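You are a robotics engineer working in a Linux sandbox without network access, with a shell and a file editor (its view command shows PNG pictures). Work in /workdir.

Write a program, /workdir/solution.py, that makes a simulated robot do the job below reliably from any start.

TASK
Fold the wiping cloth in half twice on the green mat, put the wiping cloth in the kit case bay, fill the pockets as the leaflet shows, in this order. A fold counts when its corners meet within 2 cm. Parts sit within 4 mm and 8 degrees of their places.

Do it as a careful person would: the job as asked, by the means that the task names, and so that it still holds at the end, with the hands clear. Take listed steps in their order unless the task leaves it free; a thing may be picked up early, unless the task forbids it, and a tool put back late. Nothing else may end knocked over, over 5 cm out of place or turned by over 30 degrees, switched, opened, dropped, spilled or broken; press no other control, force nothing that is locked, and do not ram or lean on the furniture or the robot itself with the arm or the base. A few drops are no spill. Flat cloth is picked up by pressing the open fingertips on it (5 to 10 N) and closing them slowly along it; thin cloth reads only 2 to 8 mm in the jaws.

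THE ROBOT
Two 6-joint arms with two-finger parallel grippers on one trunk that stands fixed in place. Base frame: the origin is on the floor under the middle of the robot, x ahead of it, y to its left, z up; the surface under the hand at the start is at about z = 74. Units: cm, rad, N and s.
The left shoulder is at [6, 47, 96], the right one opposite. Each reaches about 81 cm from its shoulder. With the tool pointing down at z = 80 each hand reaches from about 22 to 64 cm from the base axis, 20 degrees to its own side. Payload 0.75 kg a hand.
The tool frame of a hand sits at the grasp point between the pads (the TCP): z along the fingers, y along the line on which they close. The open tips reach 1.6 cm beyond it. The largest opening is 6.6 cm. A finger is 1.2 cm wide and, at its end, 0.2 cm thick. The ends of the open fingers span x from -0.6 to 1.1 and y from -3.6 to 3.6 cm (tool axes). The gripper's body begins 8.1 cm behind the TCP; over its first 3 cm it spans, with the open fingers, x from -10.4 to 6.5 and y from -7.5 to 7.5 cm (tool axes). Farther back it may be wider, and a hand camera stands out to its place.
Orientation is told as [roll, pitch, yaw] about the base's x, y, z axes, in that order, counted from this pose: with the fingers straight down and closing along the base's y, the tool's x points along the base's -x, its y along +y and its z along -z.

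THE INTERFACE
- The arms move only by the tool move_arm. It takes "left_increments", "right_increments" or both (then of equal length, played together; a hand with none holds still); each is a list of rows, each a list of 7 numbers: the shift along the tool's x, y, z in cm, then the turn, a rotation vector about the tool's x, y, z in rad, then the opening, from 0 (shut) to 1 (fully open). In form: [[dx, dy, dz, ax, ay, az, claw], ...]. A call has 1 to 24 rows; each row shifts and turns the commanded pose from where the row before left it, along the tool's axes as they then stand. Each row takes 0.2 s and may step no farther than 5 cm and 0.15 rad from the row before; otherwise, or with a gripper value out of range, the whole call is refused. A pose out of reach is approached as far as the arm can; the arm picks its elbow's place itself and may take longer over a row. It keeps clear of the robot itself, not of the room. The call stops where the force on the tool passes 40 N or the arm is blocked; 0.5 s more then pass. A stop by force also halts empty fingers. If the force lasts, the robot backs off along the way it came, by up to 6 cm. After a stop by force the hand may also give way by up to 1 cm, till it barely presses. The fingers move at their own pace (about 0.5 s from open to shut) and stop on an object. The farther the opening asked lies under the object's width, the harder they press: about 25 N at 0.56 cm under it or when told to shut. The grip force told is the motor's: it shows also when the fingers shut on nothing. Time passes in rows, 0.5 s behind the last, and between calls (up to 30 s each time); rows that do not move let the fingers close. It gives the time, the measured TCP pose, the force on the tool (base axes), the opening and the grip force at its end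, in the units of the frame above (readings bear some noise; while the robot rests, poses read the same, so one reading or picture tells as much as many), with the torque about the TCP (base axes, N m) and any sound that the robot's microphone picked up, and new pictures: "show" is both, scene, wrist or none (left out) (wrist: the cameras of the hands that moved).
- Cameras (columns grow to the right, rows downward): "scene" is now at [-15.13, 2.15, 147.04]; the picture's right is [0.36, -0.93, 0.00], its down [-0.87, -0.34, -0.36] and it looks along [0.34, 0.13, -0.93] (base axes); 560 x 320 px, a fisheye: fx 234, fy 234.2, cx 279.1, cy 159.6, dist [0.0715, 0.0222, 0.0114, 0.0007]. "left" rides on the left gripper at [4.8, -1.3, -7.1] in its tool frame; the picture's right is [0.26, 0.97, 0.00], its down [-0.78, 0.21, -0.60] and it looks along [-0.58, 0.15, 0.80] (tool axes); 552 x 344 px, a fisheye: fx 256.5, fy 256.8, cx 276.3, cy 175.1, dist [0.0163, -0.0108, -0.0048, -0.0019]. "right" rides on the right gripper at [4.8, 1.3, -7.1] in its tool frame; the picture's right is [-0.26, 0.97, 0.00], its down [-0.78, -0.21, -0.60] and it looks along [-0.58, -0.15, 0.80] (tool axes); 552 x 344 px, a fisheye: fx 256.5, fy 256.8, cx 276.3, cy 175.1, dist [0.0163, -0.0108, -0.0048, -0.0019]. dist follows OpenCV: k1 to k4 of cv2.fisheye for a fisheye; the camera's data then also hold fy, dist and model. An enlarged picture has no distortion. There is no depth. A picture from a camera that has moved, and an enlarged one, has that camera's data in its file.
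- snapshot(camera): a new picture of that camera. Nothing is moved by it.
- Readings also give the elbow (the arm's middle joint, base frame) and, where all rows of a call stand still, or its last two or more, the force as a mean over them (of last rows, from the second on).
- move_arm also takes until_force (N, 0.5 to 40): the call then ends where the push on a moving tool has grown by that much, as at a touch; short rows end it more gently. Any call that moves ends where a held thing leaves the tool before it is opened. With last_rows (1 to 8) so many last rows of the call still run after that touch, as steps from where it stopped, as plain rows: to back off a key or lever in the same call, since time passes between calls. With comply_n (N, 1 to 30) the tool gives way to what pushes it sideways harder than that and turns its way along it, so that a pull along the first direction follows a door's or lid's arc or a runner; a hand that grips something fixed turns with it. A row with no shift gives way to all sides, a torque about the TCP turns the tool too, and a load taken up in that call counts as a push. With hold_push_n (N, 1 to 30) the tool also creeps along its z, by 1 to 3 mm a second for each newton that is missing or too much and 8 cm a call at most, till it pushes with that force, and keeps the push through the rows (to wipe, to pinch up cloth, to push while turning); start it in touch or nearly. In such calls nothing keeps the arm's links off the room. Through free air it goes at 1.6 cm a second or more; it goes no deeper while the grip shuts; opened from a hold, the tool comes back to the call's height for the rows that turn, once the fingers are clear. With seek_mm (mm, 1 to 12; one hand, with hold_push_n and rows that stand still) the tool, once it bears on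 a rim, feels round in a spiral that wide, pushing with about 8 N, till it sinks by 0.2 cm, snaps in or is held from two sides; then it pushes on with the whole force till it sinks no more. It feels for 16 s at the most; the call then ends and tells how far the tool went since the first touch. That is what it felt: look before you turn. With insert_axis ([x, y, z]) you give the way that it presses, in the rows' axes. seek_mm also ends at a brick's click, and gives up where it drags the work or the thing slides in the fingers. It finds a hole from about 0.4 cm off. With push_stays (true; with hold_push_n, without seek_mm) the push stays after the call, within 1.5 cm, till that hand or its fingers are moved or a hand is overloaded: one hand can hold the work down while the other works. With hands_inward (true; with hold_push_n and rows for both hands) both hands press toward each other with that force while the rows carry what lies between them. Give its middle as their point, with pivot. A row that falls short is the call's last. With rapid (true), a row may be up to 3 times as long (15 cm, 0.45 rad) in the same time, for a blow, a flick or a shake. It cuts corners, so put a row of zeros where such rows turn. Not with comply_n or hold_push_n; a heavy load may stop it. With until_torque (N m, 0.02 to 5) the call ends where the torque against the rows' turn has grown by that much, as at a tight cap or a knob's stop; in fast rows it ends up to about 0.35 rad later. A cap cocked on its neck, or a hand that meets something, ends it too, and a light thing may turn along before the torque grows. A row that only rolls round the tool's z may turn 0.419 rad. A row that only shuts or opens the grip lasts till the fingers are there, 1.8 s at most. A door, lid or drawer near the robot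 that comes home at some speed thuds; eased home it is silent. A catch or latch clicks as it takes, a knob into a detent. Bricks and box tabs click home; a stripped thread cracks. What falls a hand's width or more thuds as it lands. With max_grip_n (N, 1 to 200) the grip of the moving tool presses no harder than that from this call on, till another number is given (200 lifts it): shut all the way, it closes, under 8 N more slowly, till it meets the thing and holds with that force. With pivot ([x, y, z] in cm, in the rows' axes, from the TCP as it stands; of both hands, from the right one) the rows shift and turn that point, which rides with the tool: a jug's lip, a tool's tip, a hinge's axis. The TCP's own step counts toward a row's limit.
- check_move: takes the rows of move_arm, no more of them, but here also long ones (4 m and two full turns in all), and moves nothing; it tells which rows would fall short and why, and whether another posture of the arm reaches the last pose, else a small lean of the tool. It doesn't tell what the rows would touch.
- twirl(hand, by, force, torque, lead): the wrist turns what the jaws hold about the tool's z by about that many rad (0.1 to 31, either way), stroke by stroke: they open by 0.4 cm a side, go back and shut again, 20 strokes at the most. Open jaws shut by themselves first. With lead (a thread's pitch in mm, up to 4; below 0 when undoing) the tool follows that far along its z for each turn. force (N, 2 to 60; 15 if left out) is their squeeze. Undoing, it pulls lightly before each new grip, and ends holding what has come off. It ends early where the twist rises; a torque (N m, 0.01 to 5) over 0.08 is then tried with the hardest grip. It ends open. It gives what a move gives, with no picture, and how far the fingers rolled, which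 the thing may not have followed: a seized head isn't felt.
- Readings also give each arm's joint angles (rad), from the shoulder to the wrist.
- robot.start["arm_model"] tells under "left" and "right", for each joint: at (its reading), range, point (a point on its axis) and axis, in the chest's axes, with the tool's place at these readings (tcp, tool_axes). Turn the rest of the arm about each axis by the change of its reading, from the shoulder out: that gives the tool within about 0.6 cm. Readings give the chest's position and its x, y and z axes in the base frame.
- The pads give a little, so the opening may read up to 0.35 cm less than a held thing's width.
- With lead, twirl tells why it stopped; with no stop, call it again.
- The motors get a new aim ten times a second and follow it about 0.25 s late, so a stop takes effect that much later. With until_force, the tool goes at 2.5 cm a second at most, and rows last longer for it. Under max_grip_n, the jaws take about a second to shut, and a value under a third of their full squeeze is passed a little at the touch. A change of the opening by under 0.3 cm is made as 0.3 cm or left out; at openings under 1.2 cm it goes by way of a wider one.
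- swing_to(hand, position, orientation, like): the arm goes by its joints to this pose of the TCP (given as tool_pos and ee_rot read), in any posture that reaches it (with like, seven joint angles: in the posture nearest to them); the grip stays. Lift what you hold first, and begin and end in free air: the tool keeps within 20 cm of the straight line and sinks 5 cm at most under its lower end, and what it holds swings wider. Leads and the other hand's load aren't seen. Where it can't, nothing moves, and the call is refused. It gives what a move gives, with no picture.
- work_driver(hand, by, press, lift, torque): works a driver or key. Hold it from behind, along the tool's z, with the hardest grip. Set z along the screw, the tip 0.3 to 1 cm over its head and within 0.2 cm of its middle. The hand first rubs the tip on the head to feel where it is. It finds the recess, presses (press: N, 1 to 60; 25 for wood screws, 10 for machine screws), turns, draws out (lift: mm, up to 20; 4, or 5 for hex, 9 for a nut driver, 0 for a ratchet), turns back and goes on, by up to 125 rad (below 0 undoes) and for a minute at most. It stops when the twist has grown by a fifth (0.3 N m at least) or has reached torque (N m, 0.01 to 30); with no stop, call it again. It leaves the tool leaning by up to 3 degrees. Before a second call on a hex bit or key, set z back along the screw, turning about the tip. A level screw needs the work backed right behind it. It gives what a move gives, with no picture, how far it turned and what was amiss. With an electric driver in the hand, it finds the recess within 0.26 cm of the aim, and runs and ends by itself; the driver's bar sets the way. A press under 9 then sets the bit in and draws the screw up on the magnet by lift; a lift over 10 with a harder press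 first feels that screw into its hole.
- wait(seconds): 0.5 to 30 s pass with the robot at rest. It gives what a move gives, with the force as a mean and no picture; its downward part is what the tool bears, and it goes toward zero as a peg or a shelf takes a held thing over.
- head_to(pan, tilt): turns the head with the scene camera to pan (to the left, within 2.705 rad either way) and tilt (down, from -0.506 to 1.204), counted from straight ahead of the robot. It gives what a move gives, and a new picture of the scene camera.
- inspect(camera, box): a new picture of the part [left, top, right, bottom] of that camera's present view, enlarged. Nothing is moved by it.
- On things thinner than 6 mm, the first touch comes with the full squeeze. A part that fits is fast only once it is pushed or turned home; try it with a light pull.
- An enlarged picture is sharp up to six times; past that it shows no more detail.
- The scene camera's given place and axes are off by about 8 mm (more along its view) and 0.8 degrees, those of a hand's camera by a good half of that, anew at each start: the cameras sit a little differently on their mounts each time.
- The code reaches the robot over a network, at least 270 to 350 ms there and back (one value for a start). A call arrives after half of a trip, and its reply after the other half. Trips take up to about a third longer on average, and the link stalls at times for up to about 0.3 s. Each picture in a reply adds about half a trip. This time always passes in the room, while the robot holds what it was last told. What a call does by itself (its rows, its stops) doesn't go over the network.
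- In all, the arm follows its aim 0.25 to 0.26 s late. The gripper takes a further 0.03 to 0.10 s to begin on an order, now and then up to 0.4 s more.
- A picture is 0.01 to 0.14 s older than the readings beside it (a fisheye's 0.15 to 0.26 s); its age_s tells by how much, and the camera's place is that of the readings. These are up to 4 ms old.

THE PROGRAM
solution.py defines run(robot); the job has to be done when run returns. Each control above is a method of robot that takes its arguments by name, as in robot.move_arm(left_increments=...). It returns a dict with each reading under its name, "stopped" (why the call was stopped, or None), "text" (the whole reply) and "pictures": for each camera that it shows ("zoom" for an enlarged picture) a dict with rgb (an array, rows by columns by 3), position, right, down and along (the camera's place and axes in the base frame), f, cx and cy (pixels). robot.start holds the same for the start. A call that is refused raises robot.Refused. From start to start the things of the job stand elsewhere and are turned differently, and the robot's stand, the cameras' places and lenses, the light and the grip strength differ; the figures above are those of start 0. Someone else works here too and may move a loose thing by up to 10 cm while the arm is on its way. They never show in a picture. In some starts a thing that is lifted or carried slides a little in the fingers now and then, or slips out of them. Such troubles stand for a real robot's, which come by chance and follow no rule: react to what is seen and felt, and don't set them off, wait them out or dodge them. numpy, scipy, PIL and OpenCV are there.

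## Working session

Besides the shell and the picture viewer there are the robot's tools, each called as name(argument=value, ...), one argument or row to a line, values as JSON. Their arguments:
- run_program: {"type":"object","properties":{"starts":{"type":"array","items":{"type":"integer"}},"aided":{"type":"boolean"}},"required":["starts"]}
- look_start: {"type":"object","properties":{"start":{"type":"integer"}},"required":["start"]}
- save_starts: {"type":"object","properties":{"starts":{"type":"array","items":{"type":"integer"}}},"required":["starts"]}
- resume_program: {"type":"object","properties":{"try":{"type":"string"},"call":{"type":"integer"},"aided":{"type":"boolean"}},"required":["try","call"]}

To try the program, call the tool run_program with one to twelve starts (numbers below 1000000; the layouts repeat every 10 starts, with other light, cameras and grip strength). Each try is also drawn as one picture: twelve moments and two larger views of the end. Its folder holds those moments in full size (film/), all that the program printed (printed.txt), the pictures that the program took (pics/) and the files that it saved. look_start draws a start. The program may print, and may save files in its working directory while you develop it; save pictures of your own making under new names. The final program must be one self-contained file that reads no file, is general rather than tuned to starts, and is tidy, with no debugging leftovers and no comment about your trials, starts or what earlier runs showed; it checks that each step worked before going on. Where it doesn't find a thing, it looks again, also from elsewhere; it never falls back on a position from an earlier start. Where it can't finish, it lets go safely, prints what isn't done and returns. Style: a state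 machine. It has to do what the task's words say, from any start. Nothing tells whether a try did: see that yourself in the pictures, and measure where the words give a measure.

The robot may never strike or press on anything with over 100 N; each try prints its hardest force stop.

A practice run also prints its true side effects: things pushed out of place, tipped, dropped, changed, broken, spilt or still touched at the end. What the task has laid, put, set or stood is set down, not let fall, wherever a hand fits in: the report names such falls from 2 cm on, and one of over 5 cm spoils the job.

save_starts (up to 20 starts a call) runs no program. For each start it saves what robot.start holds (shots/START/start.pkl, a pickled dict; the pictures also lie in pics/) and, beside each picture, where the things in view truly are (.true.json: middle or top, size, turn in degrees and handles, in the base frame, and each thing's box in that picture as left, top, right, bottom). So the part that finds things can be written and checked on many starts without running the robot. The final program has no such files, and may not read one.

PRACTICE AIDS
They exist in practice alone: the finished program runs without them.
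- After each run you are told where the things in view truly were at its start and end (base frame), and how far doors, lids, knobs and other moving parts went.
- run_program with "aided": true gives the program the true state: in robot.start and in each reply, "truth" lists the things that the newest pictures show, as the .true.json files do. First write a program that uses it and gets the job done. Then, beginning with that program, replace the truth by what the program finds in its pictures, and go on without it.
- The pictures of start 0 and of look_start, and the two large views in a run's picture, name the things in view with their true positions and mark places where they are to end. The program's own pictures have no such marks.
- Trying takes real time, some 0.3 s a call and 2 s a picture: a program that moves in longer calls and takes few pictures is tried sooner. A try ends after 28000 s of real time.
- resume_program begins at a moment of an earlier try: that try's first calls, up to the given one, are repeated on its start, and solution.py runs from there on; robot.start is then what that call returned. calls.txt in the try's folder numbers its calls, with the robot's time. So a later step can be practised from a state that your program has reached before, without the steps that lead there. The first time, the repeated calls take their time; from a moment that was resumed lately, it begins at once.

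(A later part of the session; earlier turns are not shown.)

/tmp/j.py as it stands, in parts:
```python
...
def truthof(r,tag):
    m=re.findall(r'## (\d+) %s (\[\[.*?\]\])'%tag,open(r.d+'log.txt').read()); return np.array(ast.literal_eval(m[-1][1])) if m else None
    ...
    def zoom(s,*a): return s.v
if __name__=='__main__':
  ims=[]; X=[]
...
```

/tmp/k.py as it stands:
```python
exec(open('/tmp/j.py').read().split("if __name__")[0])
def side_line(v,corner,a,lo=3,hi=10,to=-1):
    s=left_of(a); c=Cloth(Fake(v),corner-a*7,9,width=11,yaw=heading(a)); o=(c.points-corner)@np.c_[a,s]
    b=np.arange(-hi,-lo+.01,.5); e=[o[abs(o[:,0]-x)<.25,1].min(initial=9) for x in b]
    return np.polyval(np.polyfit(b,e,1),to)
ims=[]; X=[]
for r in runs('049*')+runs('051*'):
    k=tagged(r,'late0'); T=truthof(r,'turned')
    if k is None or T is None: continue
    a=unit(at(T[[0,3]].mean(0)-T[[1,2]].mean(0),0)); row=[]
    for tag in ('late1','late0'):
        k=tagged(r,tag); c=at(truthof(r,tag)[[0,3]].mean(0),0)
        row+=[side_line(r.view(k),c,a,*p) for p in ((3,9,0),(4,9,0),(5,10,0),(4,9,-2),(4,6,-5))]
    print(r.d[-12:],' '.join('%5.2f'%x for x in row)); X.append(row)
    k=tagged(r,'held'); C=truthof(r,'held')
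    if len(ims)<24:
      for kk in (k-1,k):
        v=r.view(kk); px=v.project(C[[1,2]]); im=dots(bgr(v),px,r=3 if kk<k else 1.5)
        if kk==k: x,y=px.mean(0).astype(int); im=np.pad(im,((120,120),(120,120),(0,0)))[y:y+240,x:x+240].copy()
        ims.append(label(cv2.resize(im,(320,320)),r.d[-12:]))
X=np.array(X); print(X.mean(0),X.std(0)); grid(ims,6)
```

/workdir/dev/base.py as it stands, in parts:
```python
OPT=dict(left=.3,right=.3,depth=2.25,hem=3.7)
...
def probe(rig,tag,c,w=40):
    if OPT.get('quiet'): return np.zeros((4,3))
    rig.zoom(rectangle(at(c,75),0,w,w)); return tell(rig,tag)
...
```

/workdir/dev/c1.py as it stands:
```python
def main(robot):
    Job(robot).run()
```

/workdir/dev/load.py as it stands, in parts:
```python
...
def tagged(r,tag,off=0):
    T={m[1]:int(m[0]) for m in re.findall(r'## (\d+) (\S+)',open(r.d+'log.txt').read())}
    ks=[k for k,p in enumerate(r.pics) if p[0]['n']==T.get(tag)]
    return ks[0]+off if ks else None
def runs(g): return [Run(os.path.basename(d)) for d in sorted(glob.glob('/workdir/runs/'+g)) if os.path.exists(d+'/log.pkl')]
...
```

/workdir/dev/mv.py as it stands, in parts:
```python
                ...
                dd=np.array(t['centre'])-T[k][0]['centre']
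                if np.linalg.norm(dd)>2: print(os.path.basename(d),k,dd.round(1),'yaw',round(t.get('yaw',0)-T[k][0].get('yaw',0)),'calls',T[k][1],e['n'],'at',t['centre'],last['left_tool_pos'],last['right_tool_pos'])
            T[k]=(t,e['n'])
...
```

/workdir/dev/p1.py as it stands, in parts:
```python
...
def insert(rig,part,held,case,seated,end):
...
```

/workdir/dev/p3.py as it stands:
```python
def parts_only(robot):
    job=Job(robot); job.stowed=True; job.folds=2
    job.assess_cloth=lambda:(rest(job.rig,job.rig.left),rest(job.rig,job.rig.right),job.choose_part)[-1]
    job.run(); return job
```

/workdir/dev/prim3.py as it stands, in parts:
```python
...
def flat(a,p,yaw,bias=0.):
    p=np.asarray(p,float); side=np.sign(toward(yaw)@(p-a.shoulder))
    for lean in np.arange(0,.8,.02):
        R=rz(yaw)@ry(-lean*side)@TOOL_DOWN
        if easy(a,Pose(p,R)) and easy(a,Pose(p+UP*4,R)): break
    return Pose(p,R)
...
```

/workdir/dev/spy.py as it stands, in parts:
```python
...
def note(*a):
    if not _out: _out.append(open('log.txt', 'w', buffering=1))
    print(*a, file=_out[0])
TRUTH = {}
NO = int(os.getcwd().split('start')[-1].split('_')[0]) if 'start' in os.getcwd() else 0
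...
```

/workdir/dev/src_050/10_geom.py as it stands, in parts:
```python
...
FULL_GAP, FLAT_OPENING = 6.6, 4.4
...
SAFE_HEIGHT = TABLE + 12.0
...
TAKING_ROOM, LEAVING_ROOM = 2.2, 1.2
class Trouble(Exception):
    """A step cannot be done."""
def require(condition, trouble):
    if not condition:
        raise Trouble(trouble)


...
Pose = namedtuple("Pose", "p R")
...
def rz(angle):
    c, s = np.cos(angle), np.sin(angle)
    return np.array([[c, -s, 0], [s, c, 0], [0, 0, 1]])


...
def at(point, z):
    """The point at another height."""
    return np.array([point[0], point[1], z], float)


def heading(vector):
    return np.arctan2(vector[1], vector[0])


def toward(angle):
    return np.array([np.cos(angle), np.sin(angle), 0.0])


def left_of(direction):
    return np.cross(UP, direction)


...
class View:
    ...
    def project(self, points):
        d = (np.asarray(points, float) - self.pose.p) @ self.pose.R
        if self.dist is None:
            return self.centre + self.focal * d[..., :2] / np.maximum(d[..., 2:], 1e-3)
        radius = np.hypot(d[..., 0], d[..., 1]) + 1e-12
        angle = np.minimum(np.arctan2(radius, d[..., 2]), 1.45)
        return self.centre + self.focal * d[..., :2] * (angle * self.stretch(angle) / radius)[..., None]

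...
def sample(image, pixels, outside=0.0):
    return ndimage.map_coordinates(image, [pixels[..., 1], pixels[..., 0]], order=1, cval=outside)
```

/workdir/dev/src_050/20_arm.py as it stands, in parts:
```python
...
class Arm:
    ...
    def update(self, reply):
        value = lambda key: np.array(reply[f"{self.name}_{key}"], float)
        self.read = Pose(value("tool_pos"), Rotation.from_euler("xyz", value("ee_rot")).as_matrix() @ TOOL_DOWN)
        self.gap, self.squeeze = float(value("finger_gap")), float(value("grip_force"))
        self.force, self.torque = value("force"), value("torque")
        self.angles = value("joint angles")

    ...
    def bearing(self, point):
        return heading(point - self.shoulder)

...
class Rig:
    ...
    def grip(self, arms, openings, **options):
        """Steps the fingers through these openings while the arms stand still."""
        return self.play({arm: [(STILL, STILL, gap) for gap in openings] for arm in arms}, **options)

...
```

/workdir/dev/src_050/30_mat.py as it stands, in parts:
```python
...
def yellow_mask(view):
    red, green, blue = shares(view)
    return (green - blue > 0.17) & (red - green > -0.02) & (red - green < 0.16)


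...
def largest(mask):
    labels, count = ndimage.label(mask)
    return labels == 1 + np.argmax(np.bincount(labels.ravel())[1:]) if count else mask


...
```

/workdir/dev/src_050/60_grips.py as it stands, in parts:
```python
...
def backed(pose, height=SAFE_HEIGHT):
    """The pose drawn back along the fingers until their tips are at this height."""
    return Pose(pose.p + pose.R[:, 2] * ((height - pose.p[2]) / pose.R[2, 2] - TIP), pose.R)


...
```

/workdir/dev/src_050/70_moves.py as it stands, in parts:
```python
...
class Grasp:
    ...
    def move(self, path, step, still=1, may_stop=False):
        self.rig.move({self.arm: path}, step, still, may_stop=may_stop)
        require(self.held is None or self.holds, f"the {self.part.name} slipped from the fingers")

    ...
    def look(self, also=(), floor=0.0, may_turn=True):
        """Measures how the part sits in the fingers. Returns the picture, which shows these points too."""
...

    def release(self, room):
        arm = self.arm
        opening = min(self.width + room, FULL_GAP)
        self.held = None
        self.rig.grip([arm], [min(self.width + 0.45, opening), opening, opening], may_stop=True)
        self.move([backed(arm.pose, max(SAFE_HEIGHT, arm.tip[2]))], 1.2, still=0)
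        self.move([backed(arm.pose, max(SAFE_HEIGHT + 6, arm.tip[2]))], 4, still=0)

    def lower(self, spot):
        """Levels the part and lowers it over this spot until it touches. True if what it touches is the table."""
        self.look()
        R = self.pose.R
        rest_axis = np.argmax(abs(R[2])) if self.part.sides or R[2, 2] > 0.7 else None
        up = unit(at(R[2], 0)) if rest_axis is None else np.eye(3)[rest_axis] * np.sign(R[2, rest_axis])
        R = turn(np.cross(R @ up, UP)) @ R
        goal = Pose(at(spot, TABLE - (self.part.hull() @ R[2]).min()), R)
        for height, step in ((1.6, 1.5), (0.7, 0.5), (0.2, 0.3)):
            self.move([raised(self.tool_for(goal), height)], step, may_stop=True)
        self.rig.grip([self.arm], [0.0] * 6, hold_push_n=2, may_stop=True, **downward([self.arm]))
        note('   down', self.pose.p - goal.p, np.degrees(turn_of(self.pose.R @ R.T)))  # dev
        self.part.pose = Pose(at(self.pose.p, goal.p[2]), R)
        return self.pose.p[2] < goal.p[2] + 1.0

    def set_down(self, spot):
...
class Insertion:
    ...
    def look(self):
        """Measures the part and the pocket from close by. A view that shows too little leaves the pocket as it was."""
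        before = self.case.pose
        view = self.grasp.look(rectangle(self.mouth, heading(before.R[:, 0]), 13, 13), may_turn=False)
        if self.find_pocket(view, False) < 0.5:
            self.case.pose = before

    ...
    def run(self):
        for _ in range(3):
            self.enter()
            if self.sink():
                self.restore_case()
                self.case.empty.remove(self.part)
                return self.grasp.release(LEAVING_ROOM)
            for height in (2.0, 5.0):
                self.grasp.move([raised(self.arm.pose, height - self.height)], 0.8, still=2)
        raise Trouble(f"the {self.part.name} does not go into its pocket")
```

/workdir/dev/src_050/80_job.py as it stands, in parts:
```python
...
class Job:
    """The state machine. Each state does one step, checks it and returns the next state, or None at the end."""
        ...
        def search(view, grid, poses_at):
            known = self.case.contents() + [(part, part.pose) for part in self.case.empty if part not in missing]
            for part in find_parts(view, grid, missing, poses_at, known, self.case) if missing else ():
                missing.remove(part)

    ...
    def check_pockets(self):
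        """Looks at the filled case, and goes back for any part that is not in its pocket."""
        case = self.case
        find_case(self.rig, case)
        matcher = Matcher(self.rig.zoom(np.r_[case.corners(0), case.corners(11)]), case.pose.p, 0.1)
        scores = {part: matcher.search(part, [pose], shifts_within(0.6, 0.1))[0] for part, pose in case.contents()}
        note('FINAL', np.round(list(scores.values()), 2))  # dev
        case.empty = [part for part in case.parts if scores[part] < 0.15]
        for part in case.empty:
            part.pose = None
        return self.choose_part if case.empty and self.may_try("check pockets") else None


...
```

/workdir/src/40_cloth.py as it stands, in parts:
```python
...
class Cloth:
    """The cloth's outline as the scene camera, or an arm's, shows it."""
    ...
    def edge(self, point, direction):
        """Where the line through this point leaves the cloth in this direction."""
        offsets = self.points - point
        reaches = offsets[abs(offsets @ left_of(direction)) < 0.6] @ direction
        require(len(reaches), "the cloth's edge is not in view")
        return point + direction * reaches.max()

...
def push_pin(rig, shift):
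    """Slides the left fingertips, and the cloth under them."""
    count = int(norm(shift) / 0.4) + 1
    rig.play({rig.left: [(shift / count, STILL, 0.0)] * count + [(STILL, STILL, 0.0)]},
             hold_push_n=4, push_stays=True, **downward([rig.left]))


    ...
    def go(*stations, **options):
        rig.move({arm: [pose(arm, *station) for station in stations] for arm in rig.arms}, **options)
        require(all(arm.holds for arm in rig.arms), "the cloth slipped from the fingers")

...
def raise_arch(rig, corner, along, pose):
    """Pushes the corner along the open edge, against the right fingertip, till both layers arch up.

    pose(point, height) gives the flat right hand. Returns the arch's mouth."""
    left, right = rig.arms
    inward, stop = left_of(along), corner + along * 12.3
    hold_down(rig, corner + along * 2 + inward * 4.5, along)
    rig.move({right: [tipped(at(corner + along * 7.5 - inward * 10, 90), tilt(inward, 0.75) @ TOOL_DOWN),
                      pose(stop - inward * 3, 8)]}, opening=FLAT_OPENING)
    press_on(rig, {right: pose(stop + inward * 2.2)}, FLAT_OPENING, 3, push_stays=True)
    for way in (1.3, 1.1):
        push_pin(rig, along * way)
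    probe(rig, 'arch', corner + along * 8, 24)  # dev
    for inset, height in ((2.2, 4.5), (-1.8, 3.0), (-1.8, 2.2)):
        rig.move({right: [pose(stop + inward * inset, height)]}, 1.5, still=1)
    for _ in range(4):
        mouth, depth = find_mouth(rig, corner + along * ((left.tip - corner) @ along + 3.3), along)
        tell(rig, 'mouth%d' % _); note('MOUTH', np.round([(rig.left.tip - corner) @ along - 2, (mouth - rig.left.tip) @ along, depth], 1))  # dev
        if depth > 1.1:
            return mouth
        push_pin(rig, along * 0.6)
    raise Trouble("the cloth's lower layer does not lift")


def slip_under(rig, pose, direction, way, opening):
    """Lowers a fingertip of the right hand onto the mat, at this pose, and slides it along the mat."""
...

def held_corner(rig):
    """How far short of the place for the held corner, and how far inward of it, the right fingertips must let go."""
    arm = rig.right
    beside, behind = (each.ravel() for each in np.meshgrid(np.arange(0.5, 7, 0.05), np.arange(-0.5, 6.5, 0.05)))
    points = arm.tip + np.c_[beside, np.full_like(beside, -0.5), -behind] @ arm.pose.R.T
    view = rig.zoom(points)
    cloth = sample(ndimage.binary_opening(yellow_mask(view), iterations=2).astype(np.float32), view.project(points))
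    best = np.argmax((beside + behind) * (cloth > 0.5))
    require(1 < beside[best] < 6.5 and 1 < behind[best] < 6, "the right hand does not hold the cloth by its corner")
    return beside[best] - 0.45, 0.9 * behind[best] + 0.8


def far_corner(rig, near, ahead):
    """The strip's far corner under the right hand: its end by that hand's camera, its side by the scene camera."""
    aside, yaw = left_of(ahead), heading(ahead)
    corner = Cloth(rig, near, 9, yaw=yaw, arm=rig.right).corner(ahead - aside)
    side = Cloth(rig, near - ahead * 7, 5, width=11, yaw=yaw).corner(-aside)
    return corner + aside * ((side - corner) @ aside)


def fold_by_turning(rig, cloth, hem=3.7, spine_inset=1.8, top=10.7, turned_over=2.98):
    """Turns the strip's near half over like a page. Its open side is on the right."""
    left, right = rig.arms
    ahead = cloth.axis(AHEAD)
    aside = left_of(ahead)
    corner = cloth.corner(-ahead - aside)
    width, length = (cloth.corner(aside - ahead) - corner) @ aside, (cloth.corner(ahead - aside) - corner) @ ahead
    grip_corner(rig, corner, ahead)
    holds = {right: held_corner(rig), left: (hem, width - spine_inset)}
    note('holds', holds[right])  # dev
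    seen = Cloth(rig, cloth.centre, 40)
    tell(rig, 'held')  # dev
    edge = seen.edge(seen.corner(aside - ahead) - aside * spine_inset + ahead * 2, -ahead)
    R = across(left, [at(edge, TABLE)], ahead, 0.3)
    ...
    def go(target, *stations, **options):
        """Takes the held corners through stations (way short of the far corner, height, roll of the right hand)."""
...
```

```bash
cd /workdir; cp -r src dev/src_051; cp dev/src_050/40_cloth.py src/40_cloth.py; python3 - <<'E'
p='src/40_cloth.py'; s=open(p).read()
a=s.index('def held_corner'); b=s.index('def fold_by_turning')
s=s[:a]+'''def held_corner(rig):
    """How far short of the place for the held corner, and how far inward of it, the right fingertips must let go.

    The corner's overhang is measured from the fingertip as the same picture shows it."""
    arm = rig.right
    beside, behind = np.meshgrid(np.arange(-1, 7, 0.05), np.arange(-1.5, 6.5, 0.05))
    points = arm.tip + np.stack([beside, np.full_like(beside, -0.5), -behind], -1) @ arm.pose.R.T
    view = rig.zoom(points.reshape(-1, 3))
    pixels = view.project(points)
    cloth = sample(ndimage.binary_opening(yellow_mask(view), iterations=2).astype(np.float32), pixels) > 0.5
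    corner = np.argmax(np.where(cloth & (beside > 0.5), beside + behind, -np.inf))
    require(1 < beside.flat[corner] < 6.5 and 1 < behind.flat[corner] < 6,
            "the right hand does not hold the cloth by its corner")
    red = sample(view.rgb[..., 0].astype(np.float32), pixels)
    dark = (red < 0.5 * np.median(red[cloth])) & (beside < 1.8) & (behind < 1.5)
    finger = largest(ndimage.binary_opening(dark, iterations=2))
    tip = np.argmax(np.where(finger, 0.6 * beside - behind, -np.inf))
    overhang = beside.flat[corner] - np.clip(beside.flat[tip], 0, 1.5)
    return 0.62 * overhang + 1.5, 0.9 * behind.flat[corner] + 0.8


def far_corner(rig, near, ahead):
    """The strip's far corner under the right hand: its end by that hand's camera, its side by the scene camera."""
    aside, yaw = left_of(ahead), heading(ahead)
    corner = Cloth(rig, near, 9, yaw=yaw, arm=rig.right).corner(ahead - aside)
    strip = Cloth(rig, corner - ahead * 6.5, 6, width=11, yaw=yaw)
    backs = np.arange(4, 9.1, 0.5)
    sides = [(strip.edge(corner - ahead * back, -aside) - corner) @ aside for back in backs]
    slope = np.clip(np.median(np.subtract(sides[5:], sides[:-5])) / 2.5, -0.2, 0.2)
    return corner + aside * np.median(sides - slope * (backs - 2))


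'''+s[b:]
s=s.replace('''        push_pin(rig, along * 0.6)
    raise Trouble("the cloth's lower layer does not lift")
''','''        push_pin(rig, along * 0.6)
    push_pin(rig, -along * ((left.tip - corner) @ along - 0.3))
    probe(rig, 'undone', corner + along * 8, 30)  # dev
    raise Trouble("the cloth's lower layer does not lift")
''').replace("        if depth > 1.1:\n","        if OPT.get('fail') and not OPT.get('failed', 0) > 3: OPT['failed'] = OPT.get('failed', 0) + 1; depth = 0  # dev\n        if depth > 1.1:\n")
open(p,'w').write(s)
p='src/70_moves.py'; s=open(p).read()
a=s.index('    def release(self, room):'); b=s.index('    def lower(self, spot):')
s=s[:a]+'''    def release(self, room):
        """Opens the fingers and draws them back, against the friction that pulls a rising hand toward its shoulder."""
        arm, pose = self.arm, self.arm.pose
        opening = min(self.width + room, FULL_GAP)
        self.held = None
        self.rig.grip([arm], [min(self.width + 0.45, opening), opening, opening], may_stop=True)
        self.move([Pose(pose.p - pose.R[:, 2] * 3 + toward(arm.bearing(pose.p)) * 0.6, pose.R)], 1.1, still=0)
        note('   leave', (arm.pose.p - backed(pose, arm.tip[2]).p) @ rz(arm.bearing(pose.p)), round(arm.pose.p[2] - pose.p[2], 1))  # dev
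        self.move([backed(pose, max(SAFE_HEIGHT + 5, arm.tip[2]))], 1.6, still=0)
        note('   left', (arm.pose.p - backed(pose, arm.tip[2]).p) @ rz(arm.bearing(pose.p)), round(arm.tip[2], 1))  # dev

    def leave(self):
        """Lets go of a seated part. False if it has come along between the open fingers, which then hold it again."""
        held = self.held
        self.release(LEAVING_ROOM)
        self.rig.grip([self.arm], [0.0] * 2, may_stop=True)
        if self.arm.gap < 0.6:
            return True
        self.held = held
        self.look()
        return False

'''+s[b:]
s=s.replace('''                return self.grasp.release(LEAVING_ROOM)
''','''                if self.grasp.leave():
                    return
                self.case.empty.insert(0, self.part)
''')
open(p,'w').write(s)
p='src/80_job.py'; s=open(p).read()
s=s.replace("scores[part] < 0.15","scores[part] < 0.3"); open(p,'w').write(s)
E
cat > /tmp/m.py <<'E'
exec(open('/tmp/j.py').read().split("if __name__")[0])
num=lambda l:[float(x) for x in re.findall(r'-?\d+\.\d*(?:e-?\d+)?',l.replace('float64',''))]
class F2:
    def __init__(s,r,ks): s.vs=[r.view(k) for k in ks]; s.right=r.rig.right
    def zoom(s,*a): return s.vs.pop(0)
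X=[];Y=[]
for r in runs('049*')+runs('051*')+runs('050*'):
    k=tagged(r,'held'); txt=open(r.d+'log.txt').read()
    if k is None or 'holds' not in txt: continue
    k-=1; n=r.pics[k][0]['n']; rep=[e['r'] for e in r.log if e['n']<n and 'right_tool_pos' in e['r']][-1]; arm=r.rig.right; arm.update(rep)
    new=held_corner(F2(r,[k])); hold=num(re.search('holds.*',txt)[0]); row=[new[0],hold[0],new[1],hold[1]]; a=toward(float(re.findall(r'MISS1.*yaw (\S+)',txt)[-1]))
    lates=[num(l) for l in re.findall(r'late \[.*',txt)]
    for tag,l in zip(('late2','late1','late0'),lates):
        k=tagged(r,tag); C=truthof(r,tag); c=at(C[[0,3]].mean(0),0) if C is not None else np.array([*l[:2],0])
        row+=[(far_corner(F2(r,[k-1,k]),c,a)-c)@left_of(a)]
    C=truthof(r,'fold2'); d=np.nan
    if C is not None:
        a=toward(float(re.search(r'MISS2.*yaw (\S+)',txt)[1])); d=(C[[1,2]].mean(0)-C[[0,3]].mean(0))@a
    X.append(row+[d,d-1.05*(new[0]-hold[0])]); print(r.d[-14:],np.array(X[-1]))
X=np.array(X)[:15]; print(X.mean(0),X.std(0))
E
python3 /tmp/m.py
```

```text
/049_start360/ [ 3.39  3.25  3.46  3.1  -0.55 -0.7  -0.4   0.24  0.09]
/049_start371/ [ 2.65  2.15  3.91  3.55 -0.7  -0.61 -0.7  -0.36 -0.88]
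/049_start382/ [ 3.76  3.6   3.59  3.24 -1.2  -0.88 -1.   -0.21 -0.38]
/049_start393/ [ 3.27  3.8   3.28  2.92 -0.4  -0.4  -0.16 -0.5   0.06]
/049_start404/ [ 2.46  2.2   4.04  3.64 -0.25 -0.25 -0.25  0.62  0.35]
/049_start426/ [ 3.55  3.8   3.37  3.01 -1.03 -0.79 -0.88  0.05  0.32]
/049_start437/ [ 3.61  3.9   3.55  3.19 -0.4  -0.4  -0.4  -0.11  0.2 ]
/049_start448/ [ 3.67  3.65  3.73  3.46 -1.49 -1.21 -1.21 -0.33 -0.35]
/049_start459/ [ 3.64  3.6   3.64  3.33 -0.25 -0.4  -0.37  0.48  0.44]
/049_start464/ [ 2.86  2.7   4.04  3.73  0.17  0.14  0.14  0.04 -0.13]
/049_start476/ [ 3.73  4.4   3.01  2.65 -1.45 -1.33 -1.06 -0.83 -0.13]
051_start1001/ [ 3.39  3.35  3.37  3.36  0.2  -0.04  0.23  0.2   0.15]
051_start1005/ [ 3.24  2.75  3.55  3.5  -0.34 -0.4  -0.19  0.79  0.28]
051_start1010/ [ 3.05  2.45  4.22  4.22 -0.25 -0.28 -0.34  0.79  0.16]
051_start1014/ [ 2.86  2.65  3.73  3.72  0.05 -0.13  0.2   0.15 -0.07]
050_start1000/ [2.83 2.25 4.04 4.08 0.62 0.38 0.47  nan  nan]
050_start1001/ [3.45 3.45 2.96 2.96 0.2  0.44 0.5   nan  nan]
050_start1002/ [ 3.79  3.85  3.46  3.45  0.05 -0.13 -0.13   nan   nan]
050_start1003/ [ 3.17  3.4   3.68  3.63  0.05 -0.1  -0.16   nan   nan]
050_start1004/ [ 3.08  3.    3.46  3.45 -0.22 -0.13 -0.19   nan   nan]
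050_start1005/ [3.42 2.9  3.73 3.72 0.05 0.41 0.29  nan  nan]
050_start1006/ [ 3.45  3.6   3.68  3.68  0.05  0.05 -0.28   nan   nan]
050_start1008/ [3.36 2.95 3.82 3.81 0.44 0.5  0.5   nan  nan]
050_start1009/ [ 3.33  3.4   3.37  3.41  0.05 -0.28 -0.16   nan   nan]
050_start1010/ [2.74 1.9  4.04 4.08 0.44 0.38 0.44  nan  nan]
050_start1014/ [2.86 2.65 3.95 3.95 0.44 0.41 0.05  nan  nan]
[ 3.28  3.22  3.63  3.38 -0.53 -0.51 -0.43  0.07  0.01] [0.4  0.66 0.31 0.37 0.53 0.4  0.44 0.46 0.34]
```

```bash
cd /workdir; cat > dev/c0.py <<'E'
def main(robot):
    if TRUTH:
        OPT['fail']=NO in (507,510)
        orig=Job.choose_part
        def choose_part(self): return orig(self) if len(self.case.empty)==8 and not OPT['fail'] and self.troubles<1 else None
        Job.choose_part=choose_part
    Job(robot).run()
E
dev/build.sh dev/base.py dev/c1.py dev/p3.py; timeout 100 python3 dev/k.py 0 2>&1 | tail -5 | cut -c1-200; timeout 200 python3 dev/kp.py up 0 2>&1 | tail -5 | cut -c1-200; dev/build.sh dev/base.py dev/c0.py
```

```text
built
Not done: seat the air duster can; seat the swab tube; seat the solvent bottle; seat the grease stick; seat the wipes box; seat the ferrule cleaner; seat the eye loupe; seat the dust cap pot
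Not done: seat the air duster can; seat the swab tube; seat the solvent bottle; seat the grease stick; seat the wipes box; seat the ferrule cleaner; seat the eye loupe; seat the dust cap pot
Not done: seat the air duster can; seat the swab tube; seat the solvent bottle; seat the grease stick; seat the wipes box; seat the ferrule cleaner; seat the eye loupe; seat the dust cap pot
Not done: seat the air duster can; seat the swab tube; seat the solvent bottle; seat the grease stick; seat the wipes box; seat the ferrule cleaner; seat the eye loupe; seat the dust cap pot
Not done: seat the air duster can; seat the swab tube; seat the solvent bottle; seat the grease stick; seat the wipes box; seat the ferrule cleaner; seat the eye loupe; seat the dust cap pot
seat_part: the wipes box does not go into its pocket
seat_part: the wipes box does not go into its pocket
seat_part: the wipes box does not go into its pocket
Not done: seat the wipes box; seat the solvent bottle; seat the swab tube; seat the air duster can; seat the grease stick; seat the ferrule cleaner; seat the eye loupe; seat the dust cap pot
0 st0 se0 seat_p! se0 seat_p! se0 seat_p! se0 seat_p! air du! st1 se1 seat_p! air du! se1 seat_p! air du! se1 seat_p! air du! se1 seat_p! air du! swab t! st2 se2 seat_p! air du! se2 seat_p! air du! se
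built
```

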